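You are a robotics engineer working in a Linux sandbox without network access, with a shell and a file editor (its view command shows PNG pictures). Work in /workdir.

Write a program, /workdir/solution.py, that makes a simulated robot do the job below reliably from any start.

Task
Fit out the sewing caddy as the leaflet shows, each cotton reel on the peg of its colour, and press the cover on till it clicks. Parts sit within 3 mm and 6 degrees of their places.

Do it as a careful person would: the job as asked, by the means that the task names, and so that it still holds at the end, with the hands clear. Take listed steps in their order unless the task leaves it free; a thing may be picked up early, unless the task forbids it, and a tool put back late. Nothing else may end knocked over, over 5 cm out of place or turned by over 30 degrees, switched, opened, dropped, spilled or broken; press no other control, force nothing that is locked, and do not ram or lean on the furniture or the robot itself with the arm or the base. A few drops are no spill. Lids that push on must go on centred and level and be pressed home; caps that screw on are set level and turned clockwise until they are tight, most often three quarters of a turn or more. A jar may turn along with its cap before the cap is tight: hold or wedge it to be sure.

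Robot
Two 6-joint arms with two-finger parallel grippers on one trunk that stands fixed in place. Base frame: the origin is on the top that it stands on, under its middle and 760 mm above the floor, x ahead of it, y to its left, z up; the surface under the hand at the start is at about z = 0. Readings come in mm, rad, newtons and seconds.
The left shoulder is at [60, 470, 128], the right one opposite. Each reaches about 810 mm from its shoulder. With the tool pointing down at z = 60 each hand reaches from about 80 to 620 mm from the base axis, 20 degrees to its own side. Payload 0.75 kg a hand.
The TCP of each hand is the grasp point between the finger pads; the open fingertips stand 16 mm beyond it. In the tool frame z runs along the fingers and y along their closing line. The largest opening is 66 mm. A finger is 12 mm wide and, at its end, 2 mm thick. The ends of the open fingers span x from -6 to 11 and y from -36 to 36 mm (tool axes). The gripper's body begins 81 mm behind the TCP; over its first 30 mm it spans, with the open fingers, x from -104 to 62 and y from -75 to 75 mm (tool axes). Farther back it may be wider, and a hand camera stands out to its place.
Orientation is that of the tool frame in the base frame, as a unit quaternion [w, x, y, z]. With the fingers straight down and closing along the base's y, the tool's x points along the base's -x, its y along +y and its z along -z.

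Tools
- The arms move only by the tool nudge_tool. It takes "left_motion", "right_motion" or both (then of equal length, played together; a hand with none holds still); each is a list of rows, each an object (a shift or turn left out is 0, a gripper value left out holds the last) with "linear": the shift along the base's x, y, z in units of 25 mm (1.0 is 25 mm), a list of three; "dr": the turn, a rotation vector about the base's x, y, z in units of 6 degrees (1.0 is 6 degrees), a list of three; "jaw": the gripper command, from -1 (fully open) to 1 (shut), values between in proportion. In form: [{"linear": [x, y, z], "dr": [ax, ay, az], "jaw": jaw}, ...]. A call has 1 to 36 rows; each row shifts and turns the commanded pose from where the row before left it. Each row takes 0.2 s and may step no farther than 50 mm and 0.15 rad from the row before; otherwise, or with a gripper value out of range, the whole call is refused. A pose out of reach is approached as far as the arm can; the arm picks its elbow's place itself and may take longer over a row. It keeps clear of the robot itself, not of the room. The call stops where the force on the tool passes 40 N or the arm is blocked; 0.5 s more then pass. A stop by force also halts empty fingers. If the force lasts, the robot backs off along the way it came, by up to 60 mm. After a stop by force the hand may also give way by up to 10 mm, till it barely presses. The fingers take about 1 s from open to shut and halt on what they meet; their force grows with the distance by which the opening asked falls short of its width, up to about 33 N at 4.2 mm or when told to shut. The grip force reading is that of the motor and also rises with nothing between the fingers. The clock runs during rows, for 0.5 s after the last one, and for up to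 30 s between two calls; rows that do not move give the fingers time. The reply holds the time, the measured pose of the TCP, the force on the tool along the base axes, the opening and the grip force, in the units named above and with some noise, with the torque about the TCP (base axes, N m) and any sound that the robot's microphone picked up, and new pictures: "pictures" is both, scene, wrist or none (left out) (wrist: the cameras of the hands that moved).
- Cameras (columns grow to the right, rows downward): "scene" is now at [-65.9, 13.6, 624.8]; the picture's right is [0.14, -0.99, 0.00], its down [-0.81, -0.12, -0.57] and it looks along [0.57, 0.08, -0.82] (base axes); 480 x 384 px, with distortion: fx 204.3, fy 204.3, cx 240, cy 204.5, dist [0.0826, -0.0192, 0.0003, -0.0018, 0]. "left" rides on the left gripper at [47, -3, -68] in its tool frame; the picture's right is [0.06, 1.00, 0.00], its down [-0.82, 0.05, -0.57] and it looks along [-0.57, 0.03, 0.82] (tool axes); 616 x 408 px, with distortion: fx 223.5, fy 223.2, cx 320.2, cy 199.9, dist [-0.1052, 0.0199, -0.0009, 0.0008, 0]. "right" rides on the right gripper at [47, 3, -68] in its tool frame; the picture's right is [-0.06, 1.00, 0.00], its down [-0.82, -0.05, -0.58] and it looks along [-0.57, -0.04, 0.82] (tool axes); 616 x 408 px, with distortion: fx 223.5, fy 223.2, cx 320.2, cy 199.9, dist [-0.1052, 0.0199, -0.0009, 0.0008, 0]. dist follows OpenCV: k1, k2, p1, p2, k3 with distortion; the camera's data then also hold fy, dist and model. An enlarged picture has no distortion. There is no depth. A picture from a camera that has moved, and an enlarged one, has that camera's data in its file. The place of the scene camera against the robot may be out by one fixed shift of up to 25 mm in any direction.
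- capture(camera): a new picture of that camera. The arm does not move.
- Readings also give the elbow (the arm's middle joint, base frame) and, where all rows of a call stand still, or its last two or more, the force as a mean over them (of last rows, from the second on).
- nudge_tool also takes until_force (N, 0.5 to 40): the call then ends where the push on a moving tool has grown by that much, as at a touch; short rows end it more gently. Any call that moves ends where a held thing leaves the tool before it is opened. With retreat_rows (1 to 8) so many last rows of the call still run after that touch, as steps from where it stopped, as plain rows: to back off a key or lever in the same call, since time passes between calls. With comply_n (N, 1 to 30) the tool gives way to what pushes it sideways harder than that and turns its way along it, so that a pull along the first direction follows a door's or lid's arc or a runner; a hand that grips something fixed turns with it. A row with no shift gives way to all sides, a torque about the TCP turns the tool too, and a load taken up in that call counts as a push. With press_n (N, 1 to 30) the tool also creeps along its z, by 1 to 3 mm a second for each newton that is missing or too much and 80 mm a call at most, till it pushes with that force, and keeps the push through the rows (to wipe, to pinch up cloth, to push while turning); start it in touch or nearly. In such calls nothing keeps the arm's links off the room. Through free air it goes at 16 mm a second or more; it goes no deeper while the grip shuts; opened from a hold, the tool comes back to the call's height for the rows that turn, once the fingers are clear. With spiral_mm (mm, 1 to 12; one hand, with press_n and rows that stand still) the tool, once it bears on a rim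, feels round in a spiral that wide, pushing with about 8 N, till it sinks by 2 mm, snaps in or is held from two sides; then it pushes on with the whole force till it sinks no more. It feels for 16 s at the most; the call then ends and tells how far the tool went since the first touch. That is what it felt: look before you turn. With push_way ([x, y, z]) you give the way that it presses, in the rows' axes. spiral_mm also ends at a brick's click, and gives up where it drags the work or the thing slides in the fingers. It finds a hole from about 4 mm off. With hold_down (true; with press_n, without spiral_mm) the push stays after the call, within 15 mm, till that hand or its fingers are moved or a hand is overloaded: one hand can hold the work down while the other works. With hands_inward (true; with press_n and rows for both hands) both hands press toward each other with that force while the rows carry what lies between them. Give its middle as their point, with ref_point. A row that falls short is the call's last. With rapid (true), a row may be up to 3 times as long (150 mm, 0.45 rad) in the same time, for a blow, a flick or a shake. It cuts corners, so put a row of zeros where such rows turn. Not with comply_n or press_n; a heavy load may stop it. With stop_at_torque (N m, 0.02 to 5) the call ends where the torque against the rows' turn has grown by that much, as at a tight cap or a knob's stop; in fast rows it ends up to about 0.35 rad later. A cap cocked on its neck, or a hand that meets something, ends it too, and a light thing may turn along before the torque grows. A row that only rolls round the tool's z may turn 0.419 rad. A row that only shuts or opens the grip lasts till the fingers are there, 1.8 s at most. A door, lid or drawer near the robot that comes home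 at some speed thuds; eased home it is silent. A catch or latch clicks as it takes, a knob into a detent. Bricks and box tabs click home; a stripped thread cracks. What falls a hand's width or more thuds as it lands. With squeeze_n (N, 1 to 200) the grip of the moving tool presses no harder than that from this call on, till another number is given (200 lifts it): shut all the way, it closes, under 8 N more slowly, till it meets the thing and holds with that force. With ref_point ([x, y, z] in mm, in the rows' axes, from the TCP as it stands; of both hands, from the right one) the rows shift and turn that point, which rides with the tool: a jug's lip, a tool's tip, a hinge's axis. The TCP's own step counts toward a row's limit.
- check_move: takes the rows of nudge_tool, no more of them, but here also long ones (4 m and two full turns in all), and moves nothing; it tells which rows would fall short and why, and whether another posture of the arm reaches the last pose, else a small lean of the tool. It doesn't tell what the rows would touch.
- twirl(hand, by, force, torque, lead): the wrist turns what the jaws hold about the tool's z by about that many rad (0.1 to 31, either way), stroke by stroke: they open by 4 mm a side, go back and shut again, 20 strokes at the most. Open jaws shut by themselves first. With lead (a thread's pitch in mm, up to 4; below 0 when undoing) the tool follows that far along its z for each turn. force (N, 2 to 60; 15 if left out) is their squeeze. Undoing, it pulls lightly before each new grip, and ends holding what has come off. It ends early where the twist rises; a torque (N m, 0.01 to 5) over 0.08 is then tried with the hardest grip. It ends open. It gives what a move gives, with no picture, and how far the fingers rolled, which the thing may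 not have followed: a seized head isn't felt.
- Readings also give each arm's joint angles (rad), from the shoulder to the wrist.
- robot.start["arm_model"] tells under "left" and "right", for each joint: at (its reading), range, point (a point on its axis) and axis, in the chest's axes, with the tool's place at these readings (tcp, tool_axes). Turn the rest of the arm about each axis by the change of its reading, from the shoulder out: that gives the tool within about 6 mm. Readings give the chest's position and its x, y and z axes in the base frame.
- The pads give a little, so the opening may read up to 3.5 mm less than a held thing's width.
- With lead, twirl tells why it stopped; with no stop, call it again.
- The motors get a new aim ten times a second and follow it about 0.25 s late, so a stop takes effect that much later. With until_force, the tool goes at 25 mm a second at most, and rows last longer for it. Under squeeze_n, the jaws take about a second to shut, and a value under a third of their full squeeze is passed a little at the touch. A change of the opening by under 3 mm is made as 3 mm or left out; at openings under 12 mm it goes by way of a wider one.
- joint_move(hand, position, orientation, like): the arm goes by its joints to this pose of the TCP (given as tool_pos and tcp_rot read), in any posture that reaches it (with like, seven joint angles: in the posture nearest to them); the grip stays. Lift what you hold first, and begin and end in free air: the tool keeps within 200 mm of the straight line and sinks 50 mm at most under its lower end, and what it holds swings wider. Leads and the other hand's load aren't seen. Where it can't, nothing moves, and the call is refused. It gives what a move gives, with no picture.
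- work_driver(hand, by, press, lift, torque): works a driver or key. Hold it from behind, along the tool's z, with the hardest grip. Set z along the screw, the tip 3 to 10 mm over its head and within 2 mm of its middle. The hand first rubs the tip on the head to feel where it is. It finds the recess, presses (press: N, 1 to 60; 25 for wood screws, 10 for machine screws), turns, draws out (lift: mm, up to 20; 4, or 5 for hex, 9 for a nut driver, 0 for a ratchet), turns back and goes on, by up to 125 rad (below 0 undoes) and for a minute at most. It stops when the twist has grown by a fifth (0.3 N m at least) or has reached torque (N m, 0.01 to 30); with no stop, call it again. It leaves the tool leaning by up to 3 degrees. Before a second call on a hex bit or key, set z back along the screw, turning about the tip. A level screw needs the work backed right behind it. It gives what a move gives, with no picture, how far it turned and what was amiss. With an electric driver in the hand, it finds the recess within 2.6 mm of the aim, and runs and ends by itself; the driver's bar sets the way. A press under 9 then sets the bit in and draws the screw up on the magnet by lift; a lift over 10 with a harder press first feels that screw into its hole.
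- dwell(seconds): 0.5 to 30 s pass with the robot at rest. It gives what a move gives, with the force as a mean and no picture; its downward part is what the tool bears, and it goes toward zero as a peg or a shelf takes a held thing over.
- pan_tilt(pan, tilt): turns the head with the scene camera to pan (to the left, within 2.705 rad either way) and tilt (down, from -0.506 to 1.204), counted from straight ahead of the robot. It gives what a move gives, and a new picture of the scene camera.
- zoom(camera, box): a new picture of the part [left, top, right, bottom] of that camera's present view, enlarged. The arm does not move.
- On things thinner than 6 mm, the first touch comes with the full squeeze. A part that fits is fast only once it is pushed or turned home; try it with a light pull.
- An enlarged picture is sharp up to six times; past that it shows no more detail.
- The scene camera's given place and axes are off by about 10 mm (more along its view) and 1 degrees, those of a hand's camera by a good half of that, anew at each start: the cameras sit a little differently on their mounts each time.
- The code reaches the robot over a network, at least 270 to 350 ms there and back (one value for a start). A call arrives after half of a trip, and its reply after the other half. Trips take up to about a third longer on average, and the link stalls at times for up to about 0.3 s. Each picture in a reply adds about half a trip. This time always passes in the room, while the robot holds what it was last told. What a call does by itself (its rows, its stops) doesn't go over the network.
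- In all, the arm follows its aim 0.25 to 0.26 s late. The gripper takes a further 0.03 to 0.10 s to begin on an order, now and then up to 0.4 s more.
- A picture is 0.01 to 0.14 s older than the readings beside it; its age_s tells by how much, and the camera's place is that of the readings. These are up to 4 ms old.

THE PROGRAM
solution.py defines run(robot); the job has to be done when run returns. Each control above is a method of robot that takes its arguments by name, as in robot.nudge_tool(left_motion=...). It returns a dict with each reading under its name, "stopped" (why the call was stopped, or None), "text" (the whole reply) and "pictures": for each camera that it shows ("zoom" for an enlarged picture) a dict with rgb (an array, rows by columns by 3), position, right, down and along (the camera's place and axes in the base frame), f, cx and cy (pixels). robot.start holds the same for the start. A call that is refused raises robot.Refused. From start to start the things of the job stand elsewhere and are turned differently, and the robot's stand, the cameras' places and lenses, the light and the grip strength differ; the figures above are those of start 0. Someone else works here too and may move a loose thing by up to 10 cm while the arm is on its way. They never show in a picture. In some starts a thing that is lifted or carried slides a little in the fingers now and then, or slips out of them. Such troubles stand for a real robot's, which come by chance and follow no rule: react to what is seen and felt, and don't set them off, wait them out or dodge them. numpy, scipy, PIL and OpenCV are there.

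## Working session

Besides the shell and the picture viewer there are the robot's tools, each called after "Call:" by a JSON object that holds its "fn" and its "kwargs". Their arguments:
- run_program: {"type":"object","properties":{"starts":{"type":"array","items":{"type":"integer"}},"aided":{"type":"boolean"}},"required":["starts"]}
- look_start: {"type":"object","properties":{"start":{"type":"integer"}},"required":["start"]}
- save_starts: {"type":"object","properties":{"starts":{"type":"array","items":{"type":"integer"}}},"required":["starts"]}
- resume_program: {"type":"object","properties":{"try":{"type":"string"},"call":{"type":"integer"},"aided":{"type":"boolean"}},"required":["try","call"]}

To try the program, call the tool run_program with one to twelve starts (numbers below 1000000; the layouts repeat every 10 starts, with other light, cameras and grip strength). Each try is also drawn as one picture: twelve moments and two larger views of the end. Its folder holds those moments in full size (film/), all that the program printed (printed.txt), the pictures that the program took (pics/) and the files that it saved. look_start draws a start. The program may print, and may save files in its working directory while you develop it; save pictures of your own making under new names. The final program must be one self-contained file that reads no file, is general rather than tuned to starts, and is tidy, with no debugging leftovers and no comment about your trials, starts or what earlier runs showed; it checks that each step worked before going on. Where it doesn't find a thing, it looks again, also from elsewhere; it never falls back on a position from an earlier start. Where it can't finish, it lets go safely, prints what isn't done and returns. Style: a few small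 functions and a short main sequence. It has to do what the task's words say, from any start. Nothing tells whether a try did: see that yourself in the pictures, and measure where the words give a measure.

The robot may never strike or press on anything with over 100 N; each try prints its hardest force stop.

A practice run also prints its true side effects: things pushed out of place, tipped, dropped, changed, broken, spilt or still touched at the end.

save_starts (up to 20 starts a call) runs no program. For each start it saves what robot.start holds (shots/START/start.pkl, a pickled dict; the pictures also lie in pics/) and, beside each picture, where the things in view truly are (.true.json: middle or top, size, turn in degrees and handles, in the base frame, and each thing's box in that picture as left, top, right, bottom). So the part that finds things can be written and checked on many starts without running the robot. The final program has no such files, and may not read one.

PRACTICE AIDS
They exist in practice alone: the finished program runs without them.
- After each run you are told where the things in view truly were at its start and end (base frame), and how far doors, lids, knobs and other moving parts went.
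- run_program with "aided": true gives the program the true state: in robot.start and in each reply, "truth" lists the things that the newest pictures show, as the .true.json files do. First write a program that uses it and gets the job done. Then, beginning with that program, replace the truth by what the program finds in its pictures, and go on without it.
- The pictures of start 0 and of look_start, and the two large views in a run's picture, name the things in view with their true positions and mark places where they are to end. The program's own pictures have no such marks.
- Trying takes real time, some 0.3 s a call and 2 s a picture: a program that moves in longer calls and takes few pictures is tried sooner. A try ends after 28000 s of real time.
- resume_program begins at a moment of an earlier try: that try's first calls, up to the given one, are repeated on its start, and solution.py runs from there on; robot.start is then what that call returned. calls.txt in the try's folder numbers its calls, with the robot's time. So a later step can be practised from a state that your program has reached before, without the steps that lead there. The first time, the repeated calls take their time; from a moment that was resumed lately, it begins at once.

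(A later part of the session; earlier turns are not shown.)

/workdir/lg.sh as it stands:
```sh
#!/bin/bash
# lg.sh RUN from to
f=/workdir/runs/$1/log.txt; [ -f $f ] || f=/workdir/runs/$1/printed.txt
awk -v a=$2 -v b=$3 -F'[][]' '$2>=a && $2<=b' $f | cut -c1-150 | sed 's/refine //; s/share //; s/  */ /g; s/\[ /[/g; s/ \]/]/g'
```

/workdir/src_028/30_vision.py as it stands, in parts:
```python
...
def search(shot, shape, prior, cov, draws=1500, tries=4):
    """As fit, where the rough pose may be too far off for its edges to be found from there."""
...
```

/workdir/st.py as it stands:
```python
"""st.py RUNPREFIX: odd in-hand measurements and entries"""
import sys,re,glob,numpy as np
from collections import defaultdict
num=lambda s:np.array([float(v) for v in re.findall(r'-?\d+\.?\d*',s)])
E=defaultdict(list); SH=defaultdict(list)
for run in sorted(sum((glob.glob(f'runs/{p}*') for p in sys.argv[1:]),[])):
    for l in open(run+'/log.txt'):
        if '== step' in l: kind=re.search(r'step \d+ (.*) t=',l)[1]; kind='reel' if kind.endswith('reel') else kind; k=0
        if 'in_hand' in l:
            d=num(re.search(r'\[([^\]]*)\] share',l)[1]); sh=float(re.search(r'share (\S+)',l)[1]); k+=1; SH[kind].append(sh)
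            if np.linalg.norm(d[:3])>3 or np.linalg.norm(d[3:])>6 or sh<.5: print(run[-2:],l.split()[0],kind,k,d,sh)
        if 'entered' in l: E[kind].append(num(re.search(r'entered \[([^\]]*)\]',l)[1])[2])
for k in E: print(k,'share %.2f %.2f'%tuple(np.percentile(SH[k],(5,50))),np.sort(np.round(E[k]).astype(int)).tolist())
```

```bash
cd /workdir; export OMP_NUM_THREADS=1 OPENBLAS_NUM_THREADS=1; python st.py 025 026 | tail -32 | cut -c1-220; cat > sc.py <<'E'
"""sc.py WHO RUNPREFIX...: share / agreement by kind for a caller"""
import sys,re,glob,numpy as np
from collections import defaultdict
D=defaultdict(list)
for run in sorted(sum((glob.glob(f'runs/{p}*') for p in sys.argv[2:]),[])):
    for l in open(run+'/log.txt'):
        if sys.argv[1] in l and 'refine' in l:
            k=re.search(r'refine (.*?) \[',l)[1]; k='reel' if k.endswith('reel') else k
            D[k].append((float(re.search(r'share (\S+)',l)[1]),float(re.search(r'agree (\S+)',l)[1]),run.split('start')[1]+l.split()[0]))
for k,v in D.items():
    s=sorted(v); a=sorted(v,key=lambda t:t[1])
    print(f'{k:14s} n{len(v)} share med %.2f low'%s[len(s)//2][0],' '.join('%.2f@%s'%(t[0],t[2]) for t in s[:3]),'| agree med %.2f low'%a[len(a)//2][1],' '.join('%.2f@%s'%t[1:] for t in a[:3]))
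E
python sc.py let_go 025 026; echo; python sc.py '<pick' 025 026; echo; python sc.py 'sight' 025 026
```

```text
32 [353] short divider 2 [-2.3 -0.3  2.  -0.3  0.4 -0.4] 0.76
32 [539] bobbin 1 [-0.6  0.1 -0.2  0.1 10.2 -0.3] 0.86
33 [288] short divider 1 [-2.7 -0.1  2.7 -0.3  0.3 -0.6] 0.93
36 [310] long divider 1 [-0.4 -3.1 -6.8 -0.3  0.3  0.3] 0.56
36 [354] needle wheel 1 [-0.6  0.2 -3.7  0.2 -0.2 -0.4] 0.85
36 [513] bobbin 3 [-3.2  1.8 -3.9  2.7  4.6 -0.1] 0.13
36 [513] bobbin 4 [  0.5  -0.1  12.4 -14.3 -27.    0.2] 0.33
36 [517] bobbin 5 [-0.6  0.3  0.6  2.4  1.1  0.4] 0.37
36 [517] bobbin 6 [-1.3  0.8  1.   5.5  4.1 -0.5] 0.41
36 [575] bobbin 3 [0. 0. 0. 0. 0. 0.] 0.0
36 [575] bobbin 4 [ -1.7  -0.9   6.8  -3.  -11.8   0.6] 0.57
36 [579] bobbin 5 [ -7.8  -0.4   1.5   0.5 -11.1  -1.1] 0.3
36 [579] bobbin 6 [ -4.8   0.5  -1.   -1.1 -29.9  -1.7] 0.29
36 [589] bobbin 7 [-0.2  0.2 -2.1 -1.2  9.4  1. ] 0.41
36 [589] bobbin 8 [ 6.3  1.7 -9.8  1.5 22.8 -3.6] 0.84
37 [308] short divider 6 [-1.8 -0.1  0.  -0.6 11.5 -0.2] 0.76
37 [320] short divider 8 [-1.7 -0.1 -0.2 -0.9 12.  -0.3] 0.73
38 [292] short divider 2 [ 0.3  0.  -3.5 -0.   0.  -0. ] 0.89
38 [320] long divider 1 [-0.3 -3.4 -3.6 -0.5  0.   0.2] 0.87
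39 [608] thimble 1 [-1.5  2.4  2.5  8.   5.4  0.3] 0.82
reel rack share 0.74 0.81 [2, 2, 2, 2, 2, 2, 3, 3, 6, 7]
reel share 0.66 0.71 [-2, -1, -1, -1, -1, -1, -1, -1, -1, 0, 0, 0, 0, 0, 0, 0, 0, 0, 0, 0, 1, 1, 1, 1, 1, 1, 1, 1, 1, 1, 1, 1, 1, 2, 2, 2, 2, 2, 2, 2, 2, 2, 2, 2, 2, 3, 3, 3, 3, 3, 4, 4, 4, 6, 7, 7]
short divider share 0.73 0.85 [0, 0, 0, 0, 1, 1, 1, 2, 2, 2, 2, 2, 2, 2, 2, 2, 3, 5, 6, 6, 7, 8, 8, 9, 9]
long divider share 0.72 0.85 [0, 1, 1, 1, 1, 1, 1, 2, 2, 2, 2, 2, 3, 3, 3, 3, 3, 4, 4, 5, 9, 10]
needle wheel share 0.79 0.86 [3, 3, 3, 3, 3, 3, 3, 3, 4, 4]
pin cushion share 0.60 0.68 [3, 3, 3, 3, 3, 3, 3, 4, 4, 7]
tape measure share 0.84 0.87 [3, 3, 3, 3, 3, 3, 3, 3, 4, 4, 6, 8, 8]
chalk pencil share 0.69 0.73 [-1, 0, 0, 0, 1, 2, 3, 4, 9]
needle case share 0.75 0.80 [-1, 0, 0, 1, 1, 1, 2, 2]
thimble share 0.81 0.86 [-2, -1, -1, 0, 0, 0, 2, 2]
bobbin share 0.32 0.77 [-2, -2, -1, -1, 0, 0, 0, 0, 0, 1, 2, 2, 3, 3, 3, 4, 5, 5, 6, 6, 6, 6, 6, 8]
cover share 0.36 0.68 [0, 1, 2, 2, 2, 3, 4, 5]
reel rack      n9 share med 0.92 low 0.88@33[85] 0.89@39[77] 0.92@32[123] | agree med 0.93 low 0.89@38[87] 0.91@39[77] 0.92@31[89]
reel           n54 share med 0.78 low 0.69@38[171] 0.71@37[189] 0.73@38[113] | agree med 0.92 low 0.70@39[149] 0.71@32[200] 0.71@34[183]
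short divider  n18 share med 0.95 low 0.74@37[336] 0.75@36[270] 0.80@30[309] | agree med 0.95 low 0.70@30[309] 0.70@37[336] 0.72@36[270]
long divider   n9 share med 0.96 low 0.76@36[344] 0.85@30[339] 0.87@39[362] | agree med 0.98 low 0.90@36[344] 0.94@30[339] 0.97@34[393]
needle wheel   n9 share med 0.87 low 0.84@30[367] 0.85@36[369] 0.85@31[354] | agree med 0.79 low 0.77@39[404] 0.78@38[411] 0.79@33[440]
pin cushion    n9 share med 0.79 low 0.66@34[452] 0.72@31[377] 0.76@33[467] | agree med 0.75 low 0.71@39[434] 0.73@33[467] 0.73@38[474]
tape measure   n9 share med 0.84 low 0.80@39[457] 0.81@30[425] 0.82@34[474] | agree med 0.84 low 0.67@32[459] 0.81@38[496] 0.82@31[425]
chalk pencil   n8 share med 0.76 low 0.71@32[480] 0.74@31[449] 0.75@38[531] | agree med 0.98 low 0.98@30[448] 0.98@31[449] 0.98@32[480]
needle case    n8 share med 0.80 low 0.72@38[560] 0.76@32[501] 0.76@36[467] | agree med 0.54 low 0.28@38[560] 0.35@32[501] 0.48@36[467]
thimble        n8 share med 0.92 low 0.31@39[533] 0.90@39[622] 0.91@32[529] | agree med 0.45 low 0.44@36[489] 0.45@30[500] 0.45@31[495]
bobbin         n19 share med 0.74 low 0.23@36[630] 0.34@36[604] 0.65@32[614] | agree med 0.94 low 0.92@34[585] 0.92@34[611] 0.93@30[526]
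cover          n5 share med 0.80 low 0.66@31[601] 0.75@30[684] 0.80@34[666] | agree med 0.96 low 0.89@31[601] 0.90@30[684] 0.96@32[652]

reel rack      n10 share med 0.92 low 0.89@33[62] 0.92@39[56] 0.92@31[67] | agree med 0.96 low 0.94@39[56] 0.96@31[67] 0.96@32[62]
reel           n55 share med 0.70 low 0.61@34[157] 0.63@34[98] 0.64@33[89] | agree med 0.95 low 0.79@32[177] 0.82@33[136] 0.82@33[231]
short divider  n19 share med 0.58 low 0.47@38[251] 0.47@33[346] 0.49@32[274] | agree med 1.00 low 0.90@34[259] 0.93@38[251] 0.95@32[274]
long divider   n9 share med 0.78 low 0.67@39[292] 0.70@36[302] 0.72@30[313] | agree med 1.00 low 1.00@30[313] 1.00@31[309] 1.00@32[368]
needle wheel   n9 share med 0.96 low 0.94@36[348] 0.94@30[343] 0.95@31[336] | agree med 0.84 low 0.75@36[348] 0.77@34[397] 0.83@30[343]
pin cushion    n10 share med 0.73 low 0.68@32[416] 0.69@38[456] 0.70@30[371] | agree med 0.83 low 0.81@31[358] 0.82@32[416] 0.83@30[371]
tape measure   n9 share med 0.92 low 0.90@39[438] 0.90@32[440] 0.91@30[405] | agree med 0.91 low 0.38@39[438] 0.87@32[440] 0.89@37[455]
chalk pencil   n8 share med 0.85 low 0.69@31[429] 0.69@38[500] 0.81@34[478] | agree med 0.97 low 0.88@31[429] 0.88@38[500] 0.96@32[463]
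needle case    n8 share med 0.88 low 0.76@39[486] 0.81@30[452] 0.87@38[535] | agree med 0.91 low 0.79@38[535] 0.85@30[452] 0.86@39[486]
thimble        n9 share med 0.86 low 0.50@39[602] 0.50@39[565] 0.83@37[542] | agree med 0.86 low 0.65@39[602] 0.77@39[565] 0.84@31[476]
bobbin         n20 share med 0.89 low 0.54@32[533] 0.82@36[560] 0.84@32[595] | agree med 1.00 low 0.89@34[558] 0.93@30[506] 0.94@32[533]
cover          n5 share med 0.79 low 0.58@30[656] 0.66@31[573] 0.79@39[702] | agree med 0.95 low 0.87@30[656] 0.87@31[573] 0.95@32[623]

reel rack      n10 share med 0.92 low 0.88@33[60] 0.89@39[54] 0.92@38[60] | agree med 0.95 low 0.93@39[54] 0.94@33[60] 0.94@36[60]
reel           n55 share med 0.87 low 0.74@36[162] 0.77@34[186] 0.77@32[203] | agree med 0.93 low 0.77@33[229] 0.78@32[175] 0.79@33[134]
short divider  n20 share med 0.77 low 0.56@33[308] 0.67@39[234] 0.70@37[339] | agree med 1.00 low 0.78@33[308] 1.00@30[253] 1.00@30[281]
long divider   n9 share med 0.98 low 0.77@33[372] 0.83@30[311] 0.89@31[307] | agree med 1.00 low 1.00@30[311] 1.00@31[307] 1.00@32[366]
needle wheel   n9 share med 0.91 low 0.85@34[395] 0.89@30[341] 0.91@36[346] | agree med 0.89 low 0.79@36[346] 0.87@30[341] 0.88@39[364]
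pin cushion    n10 share med 0.78 low 0.59@33[442] 0.64@39[406] 0.72@37[428] | agree med 0.81 low 0.77@31[356] 0.79@36[371] 0.80@32[414]
tape measure   n9 share med 0.90 low 0.86@38[476] 0.89@32[438] 0.89@31[379] | agree med 0.90 low 0.52@39[436] 0.88@32[438] 0.88@37[453]
chalk pencil   n9 share med 0.84 low 0.70@31[427] 0.73@38[498] 0.83@32[461] | agree med 0.95 low 0.87@38[498] 0.88@31[427] 0.95@30[427]
needle case    n10 share med 0.88 low 0.32@38[632] 0.33@38[762] 0.79@39[484] | agree med 0.89 low 0.66@38[632] 0.70@38[762] 0.84@30[450]
thimble        n10 share med 0.82 low 0.41@39[563] 0.50@39[598] 0.67@39[600] | agree med 0.82 low 0.58@39[563] 0.63@39[600] 0.68@39[598]
bobbin         n24 share med 0.80 low 0.35@37[654] 0.66@34[613] 0.70@39[673] | agree med 1.00 low 0.89@34[556] 0.94@32[531] 0.95@30[502]
cover          n5 share med 0.79 low 0.65@30[654] 0.69@31[571] 0.79@32[621] | agree med 0.94 low 0.85@31[571] 0.86@30[654] 0.94@32[621]
```

```bash
cd /workdir; export OMP_NUM_THREADS=1 OPENBLAS_NUM_THREADS=1; ./lg.sh 026_start39 520 534; ./lg.sh 026_start36 556 606 | grep -v settled; python ov.py 026_start39 0533 0622 0563; cp v/a.png v/b.png; python ov.py 026_start36 0575 0579 0589 0604 0630
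```

```text
[520] thimble [-0.5 0.5 0.1 -0.2 0.7 -0.1] 0.85 n 97 at [-0.7 84.4 96.3] axis [0.5 -0.] agree 0.83 in_hand<look_at_seat
[523] thimble [-0.2 0.2 0.4 0.3 0. -0.4] 0.82 n 92 at [0.5 84.9 50.2] axis [0.2 -0.6] agree 0.52 in_hand<look_at_seat
[526] settled in 3 [0.2 -0.4 -0.6] yaw 0.2 
[527] entered [-0.4 -0.7 0.5] F [-0.7 2.4 0.6]
[530] thimble [-0.2 0.3 0.9 -0.2 0.1 -0.] 0.85 n 100 at [2.3 83.7 29.4] axis [-0.1 0.1] agree 0.43 in_hand<look_at_seat
[531] grip 22.0 -> 21.5 F0 moved [1.1 -1.2 -0.2]
[533] thimble [0.5 -0.1 0.5 2.7 0.4 0.] 0.31 n 22 at [2.5 84.9 30.5] axis [0.4 -2.7] agree 0.45 confirm<let_go
[533] RETRY the thimble did not stay where it was put
[556] survey missing [] found [('cover', 68, -257, 50, 0), ('bobbin', -119, 250, 10, 92), ('bobbin', -8, 225, 14, 0), ('bobbin', 262, -83, 11, 43)]
[556] == step 16 bobbin t=898
[556] plan l2.5 -172/-47>-0/45 at [-119.2 250.1 10.2] tilt 92
[557] SOUND 'thud, thud'
[558] bobbin [0.4 0.1 -0.8 -0.2 1.6 1.] 0.85 n 140 at [-118.8 248.6 6.7] axis [-56.7 -7.9] agree 1.00 sight<approach
[558] plan l2.8 -172/-44>-0/45 at [-118.8 248.6 6.7] tilt 89
[560] bobbin [-0.9 0.3 0.8 0. -0. -0.] 0.82 n 133 at [-119.7 249. 7.5] axis [-56.8 -7.9] agree 1.00 confirm<pick
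[562] grip 0.0 -> 19.2 F33 moved [0.1 -0.3 0.1]
[565] calib False [0. 0. 0. 0. 0. 0.]
[566] bobbin [0.3 -0.2 0.2 0.3 -0.3 -0.3] 0.79 n 253 at [1.5 -85. 95.2] axis [-0.6 -0.3] agree 0.99 in_hand<look_at_seat
[568] calib False [0. 0. 0. 0. 0. 0.]
[569] bobbin [0. -0. 0. -0. -0. -0.4] 0.81 n 260 at [-0.1 -85.9 71.9] axis [0.1 0.1] agree 0.99 in_hand<look_at_seat
[572] entered [-0.3 0.1 0.2] F [-0.9 5.2 -0.5]
[574] calib False [0. 0. 0. 0. 0. 0.]
[575] bobbin [0. 0. 0. 0. 0. 0.] 0.00 n 0 at [0.5 -85.7 20.1] axis [-0.2 -0.1] agree 0.00 in_hand<look_at_seat
[575] bobbin [-1.7 -0.9 6.8 -3. -11.8 0.6] 0.57 n 30 at [-1.3 -86.7 26.9] axis [-11.8 2.8] agree 0.62 in_hand<look_at_seat
[578] calib False [0. 0. 0. 0. 0. 0.]
[579] bobbin [-7.8 -0.4 1.5 0.5 -11.1 -1.1] 0.30 n 96 at [-5.3 -83.3 72.9] axis [-11.1 -0.3] agree 0.94 in_hand<look_at_seat
[579] bobbin [-4.8 0.5 -1. -1.1 -29.9 -1.7] 0.29 n 86 at [-2.3 -82.4 70.3] axis [-28.6 1.6] agree 0.96 in_hand<look_at_seat
[586] entered [-0.3 0.1 0.4] F [-0.5 1.6 -0.1]
[588] calib False [0. 0. 0. 0. 0. 0.]
[589] bobbin [-0.2 0.2 -2.1 -1.2 9.4 1.] 0.41 n 123 at [1.9 -82.4 24.6] axis [8.9 1.2] agree 0.99 in_hand<look_at_seat
[589] bobbin [6.3 1.7 -9.8 1.5 22.8 -3.6] 0.84 n 178 at [8.4 -80.8 16.9] axis [21.8 -2.2] agree 1.00 in_hand<look_at_seat
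[592] calib False [0. 0. 0. 0. 0. 0.]
[593] bobbin [0.1 0. -0.1 0.1 0. -0.2] 0.78 n 251 at [0.5 -83.8 65.2] axis [0.2 -0.8] agree 0.99 in_hand<look_at_seat
[598] entered [-0.1 -0.1 4.5] F [-0.3 1.7 -0.4]
[600] calib False [0. 0. 0. 0. 0. 0.]
[601] bobbin [-0.6 -0.1 0.1 -0. 0. 0.1] 0.97 n 60 at [0.7 -87. 24.9] axis [-0. 0.5] agree 0.99 in_hand<look_at_seat
[602] grip 25.0 -> 25.3 F0 moved [0.4 2. 0.4]
[604] bobbin [-0.7 -1.3 0. 0. -0.4 -0.] 0.34 n 51 at [1.3 -86.3 25.] axis [-0.4 -0.] agree 1.00 confirm<let_go
[604] == step 17 bobbin t=1007
[604] plan l0.2 -45/15>-60/15 at [-7.7 224.5 14.1] tilt 0
[606] bobbin [0.4 -0.4 -0.8 -0.1 0.1 0.] 0.79 n 121 at [-7.7 224.2 12.2] axis [0.1 0.1] agree 1.00 sight<approach
[606] plan l2.5 -45/20>-60/20 at [-7.7 224.2 12.2] tilt 0
0533_thimble.pkl [0. 0. 0. 0. 0. 0.] 0.31 22
0622_thimble.pkl [0. 0. 0. 0. 0. 0.] 0.90 63
0563_thimble.pkl [0. 0. 0. 0. 0. 0.] 0.41 13
0575_bobbin.pkl [-0.5  0.2  0.1  1.3 -0.9  0.1] 0.63 29
0579_bobbin.pkl [ 0.5  0.1 -0.2 -0.4 -2.2  0.6] 0.29 88
0589_bobbin.pkl [ 0. -0. -0. -0.  0.  0.] 0.84 178
0604_bobbin.pkl [0. 0. 0. 0. 0. 0.] 0.34 51
0630_bobbin.pkl [0. 0. 0. 0. 0. 0.] 0.23 34
```

View /workdir/v/b.png

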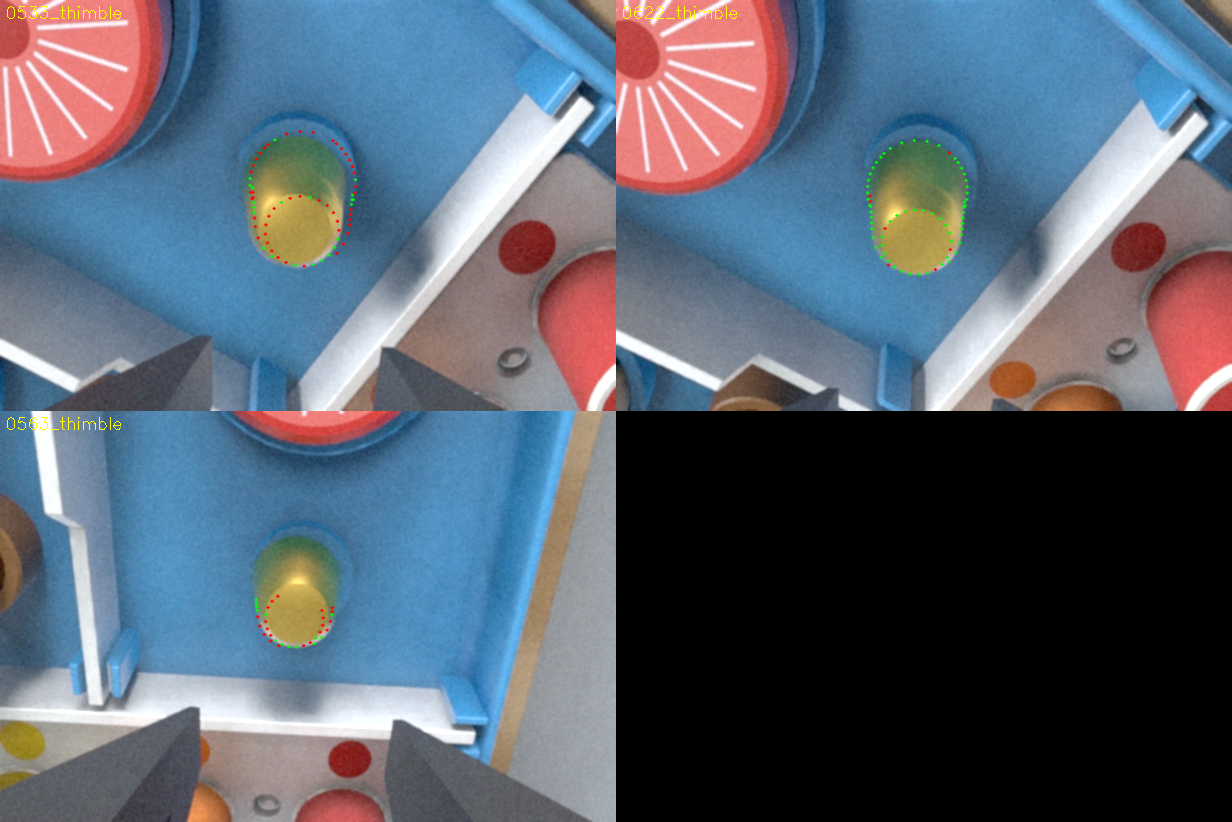

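View /workdir/v/a.png

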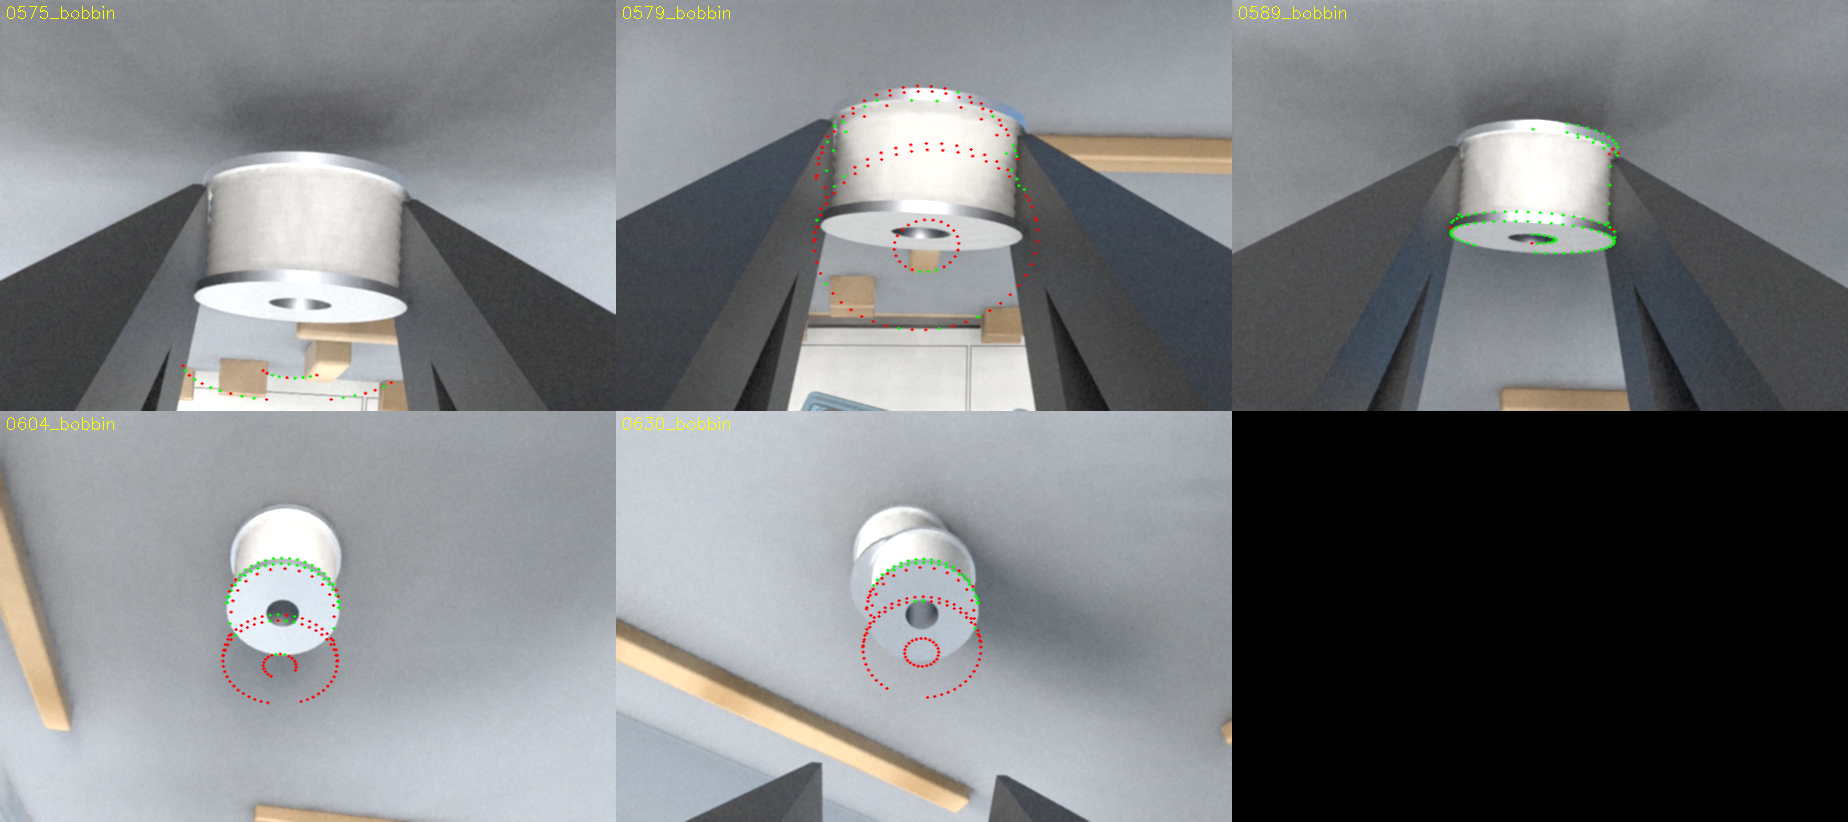

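```bash
cd /workdir; export OMP_NUM_THREADS=1 OPENBLAS_NUM_THREADS=1; for r in runs/02[56]*; do echo $r $(grep -a 'calib False' $r/log.txt | cut -d' ' -f1 | tr '\n' ' ') cover@ $(grep -a 'step 19' $r/log.txt | cut -d' ' -f1); done; python sc.py in_hand 026; grep -a 'cover.*in_hand' runs/026*39/log.txt | cut -c1-130; ./lg.sh 026_start34 326 393 | grep -a -v 'plan\|grip'
```

```text
runs/025_start30 [661] [665] [677] cover@ [584] [648]
runs/025_start31 [579] [583] [594] cover@ [564]
runs/026_start32 [108] [112] [118] [587] [628] [632] [645] cover@ [614]
runs/026_start33 [118] [121] cover@
runs/026_start34 [648] [652] [659] cover@ [633]
runs/026_start36 [72] [565] [568] [574] [578] [588] [592] [600] [615] [618] [626] cover@
runs/026_start37 [81] [87] [175] [178] [185] cover@
runs/026_start38 cover@
runs/026_start39 [707] [711] [720] [725] [738] [743] [756] [761] [769] cover@ [693]
reel rack      n21 share med 0.81 low 0.74@37[89] 0.74@39[74] 0.74@34[91] | agree med 0.91 low 0.84@38[71] 0.86@38[84] 0.89@36[70]
reel           n127 share med 0.72 low 0.62@33[129] 0.64@36[179] 0.64@33[119] | agree med 0.93 low 0.63@39[146] 0.64@37[161] 0.65@36[179]
short divider  n50 share med 0.85 low 0.66@37[333] 0.69@37[325] 0.73@37[266] | agree med 0.00 low 0.00@32[349] 0.00@33[292] 0.00@33[302]
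long divider   n45 share med 0.85 low 0.56@36[310] 0.67@36[326] 0.72@36[331] | agree med 0.98 low 0.82@33[381] 0.88@32[387] 0.88@36[341]
needle wheel   n22 share med 0.85 low 0.79@36[357] 0.79@39[389] 0.80@34[408] | agree med 0.76 low 0.67@38[408] 0.69@34[408] 0.69@36[366]
pin cushion    n21 share med 0.63 low 0.56@39[419] 0.60@33[451] 0.60@39[416] | agree med 0.78 low 0.68@38[471] 0.69@39[431] 0.72@34[449]
tape measure   n22 share med 0.88 low 0.84@39[448] 0.84@33[480] 0.85@33[483] | agree med 0.82 low 0.74@37[477] 0.75@32[456] 0.76@36[413]
chalk pencil   n19 share med 0.74 low 0.67@39[479] 0.69@34[503] 0.69@39[467] | agree med 0.89 low 0.83@38[508] 0.84@38[517] 0.85@38[511]
needle case    n18 share med 0.78 low 0.71@39[505] 0.75@34[528] 0.75@37[535] | agree med 0.29 low 0.05@38[545] 0.06@38[557] 0.07@32[493]
thimble        n18 share med 0.87 low 0.81@39[611] 0.82@32[514] 0.82@39[523] | agree med 0.52 low 0.37@34[551] 0.39@36[486] 0.42@32[526]
bobbin         n53 share med 0.76 low 0.00@36[575] 0.13@36[513] 0.29@36[579] | agree med 0.95 low 0.00@36[575] 0.25@36[513] 0.42@36[513]
cover          n15 share med 0.71 low 0.61@39[709] 0.65@39[713] 0.66@34[661] | agree med 0.90 low 0.80@39[709] 0.87@32[634] 0.89@32[630]
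[709]   refine cover [-0.4 -1.2 -0.8 -0.1 -0.1  0.1] share 0.61 n 398 at [ -1.7  -0.7 123.9] axis [-0.1  0.5] agree 0.80 in_hand<l
[713]   refine cover [ 0.   0.3 -0.1  0.1  0.1 -0.2] share 0.65 n 415 at [ 1.9 -0.6 79.9] axis [-0.   0.4] agree 0.90 in_hand<look
[722]   refine cover [-0.3 -2.5  0.2 -4.1  0.5 -0.1] share 0.68 n 428 at [ 0.2  2.9 69.8] axis [0.2 2.6] agree 0.91 in_hand<look_a
[727]   refine cover [ 0.1 -0.2 -0.   0.  -0.3 -0.1] share 0.71 n 436 at [-0.3  1.  75.4] axis [0.1 0.4] agree 0.91 in_hand<look_a
[740]   refine cover [-0.3 -2.   0.  -3.7  0.5 -0.5] share 0.73 n 441 at [-0.6  2.9 69.8] axis [0.2 2.4] agree 0.92 in_hand<look_a
[745]   refine cover [ 0.1 -0.2 -0.   0.  -0.2  0.1] share 0.71 n 418 at [ 0.3  1.9 80. ] axis [-0.2 -0.1] agree 0.89 in_hand<look
[758]   refine cover [-0.2 -1.3  0.1 -2.4  0.4  0.1] share 0.72 n 426 at [ 0.4  0.9 68.3] axis [0.2 1.6] agree 0.92 in_hand<look_a
[763]   refine cover [ 0.1 -0.3  0.  -0.  -0.1  0.1] share 0.71 n 416 at [-0.2 -0.1 76.4] axis [0.1 0.4] agree 0.89 in_hand<look_a
[771]   refine cover [-0.   0.1 -0.  -0.4  0.1  0.1] share 0.72 n 426 at [-0.  -0.2 65.9] axis [0.1 0.4] agree 0.90 in_hand<look_a
[328] long divider [-0.3 -1.6 -1.7 -0.1 -0.1 0.2] 0.85 n 326 at [29.3 -4.6 99.5] axis [-0. 0.3] agree 0.98 in_hand<look_at_seat
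[332] long divider [0.1 0.3 0.6 0.1 -0. 0.] 0.83 n 310 at [29.7 1.3 56.7] axis [-0. 0.1] agree 0.99 in_hand<look_at_seat
[337] settled in 5 [-0.1 -0.3 -0.5] yaw 0.1 
[338] entered [0.2 -2.4 3.3] F [-1.1 1.1 0.5]
[342] long divider [-0.2 -0.7 -0. -3.8 0.4 0.] 0.85 n 322 at [31.8 -4.4 41.8] axis [-0.1 5.3] agree 0.98 in_hand<look_at_seat
[347] long divider [0.1 -0. 0.1 0. -0.3 -0.1] 0.87 n 332 at [29.6 0.3 56.9] axis [-0.2 -0.1] agree 0.99 in_hand<look_at_seat
[348] settled in 1 [-0.3 -0.2 -1.3] yaw 0.1 
[349] entered [0.4 -1.8 4.6] F [-3.4 5.3 0.9]
[353] long divider [-0.1 -0.6 0.4 -3.7 0.5 0.6] 0.88 n 337 at [33.1 -5.1 42.] axis [-0.2 5.4] agree 0.98 in_hand<look_at_seat
[358] long divider [0.2 -0.2 -0.1 0.1 -0.6 -0.6] 0.87 n 341 at [29.9 -0.7 57.8] axis [-0.7 0.4] agree 0.99 in_hand<look_at_seat
[359] settled in 1 [-0.2 0.5 -0.3] yaw 0.0 
[360] entered [-0.4 -0.2 2.2] F [-4.5 6.5 1.2]
[364] long divider [-0.3 -0.4 0.2 -4. 1.2 -0.1] 0.90 n 354 at [30.9 -0.5 39.9] axis [1.1 4.5] agree 0.96 in_hand<look_at_seat
[369] long divider [0.3 0.1 0.3 -0. -1.1 0.1] 0.90 n 350 at [28.2 -0.7 57.4] axis [-0.8 0.] agree 0.99 in_hand<look_at_seat
[370] settled in 1 [0.5 0.3 -0.4] yaw -0.2 
[371] entered [1.9 -3.1 9.7] F [-5.2 7.8 4.7]
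[376] long divider [0. 0. -0. 0.4 -0.1 0.] 0.89 n 355 at [32.5 -2. 54.9] axis [-0.3 -0.3] agree 0.99 in_hand<look_at_seat
[377] settled in 1 [-0.3 -0.2 -0.2] yaw -0.1 
[378] entered [0.5 -1.4 8.6] F [-2.9 5.5 4.5]
[383] long divider [0. 0. 0.1 -0.2 -0.1 -0.] 0.89 n 355 at [30.4 -0.6 54.9] axis [-0.2 -0.1] agree 0.99 in_hand<look_at_seat
[385] settled in 2 [-0.2 0.1 0.2] yaw 0.1 
[386] entered [-0.8 -0.6 3.4] F [2.8 -3.7 0.3]
[390] long divider [0. 0. -0.1 -0.1 -0.5 -0.] 0.86 n 333 at [30.3 -0.9 31.1] axis [-0.6 0.2] agree 0.90 in_hand<look_at_seat
[393] long divider [-0.1 -0.3 1.3 0.1 -0. -0.1] 0.98 n 98 at [30.5 -0.3 31.8] axis [-0. -0.1] agree 0.97 confirm<let_go
[393] == step 10 needle wheel t=606
```

```bash
cd /workdir; export OMP_NUM_THREADS=1 OPENBLAS_NUM_THREADS=1; python ov.py 026_start38 0251 0249 0560 0632
```

```text
0251_short_divider.pkl [0. 0. 0. 0. 0. 0.] 0.47 45
0249_short_divider.pkl [0. 0. 0. 0. 0. 0.] 0.78 103
0560_needle_case.pkl [0. 0. 0. 0. 0. 0.] 0.72 73
0632_needle_case.pkl [0. 0. 0. 0. 0. 0.] 0.32 37
```

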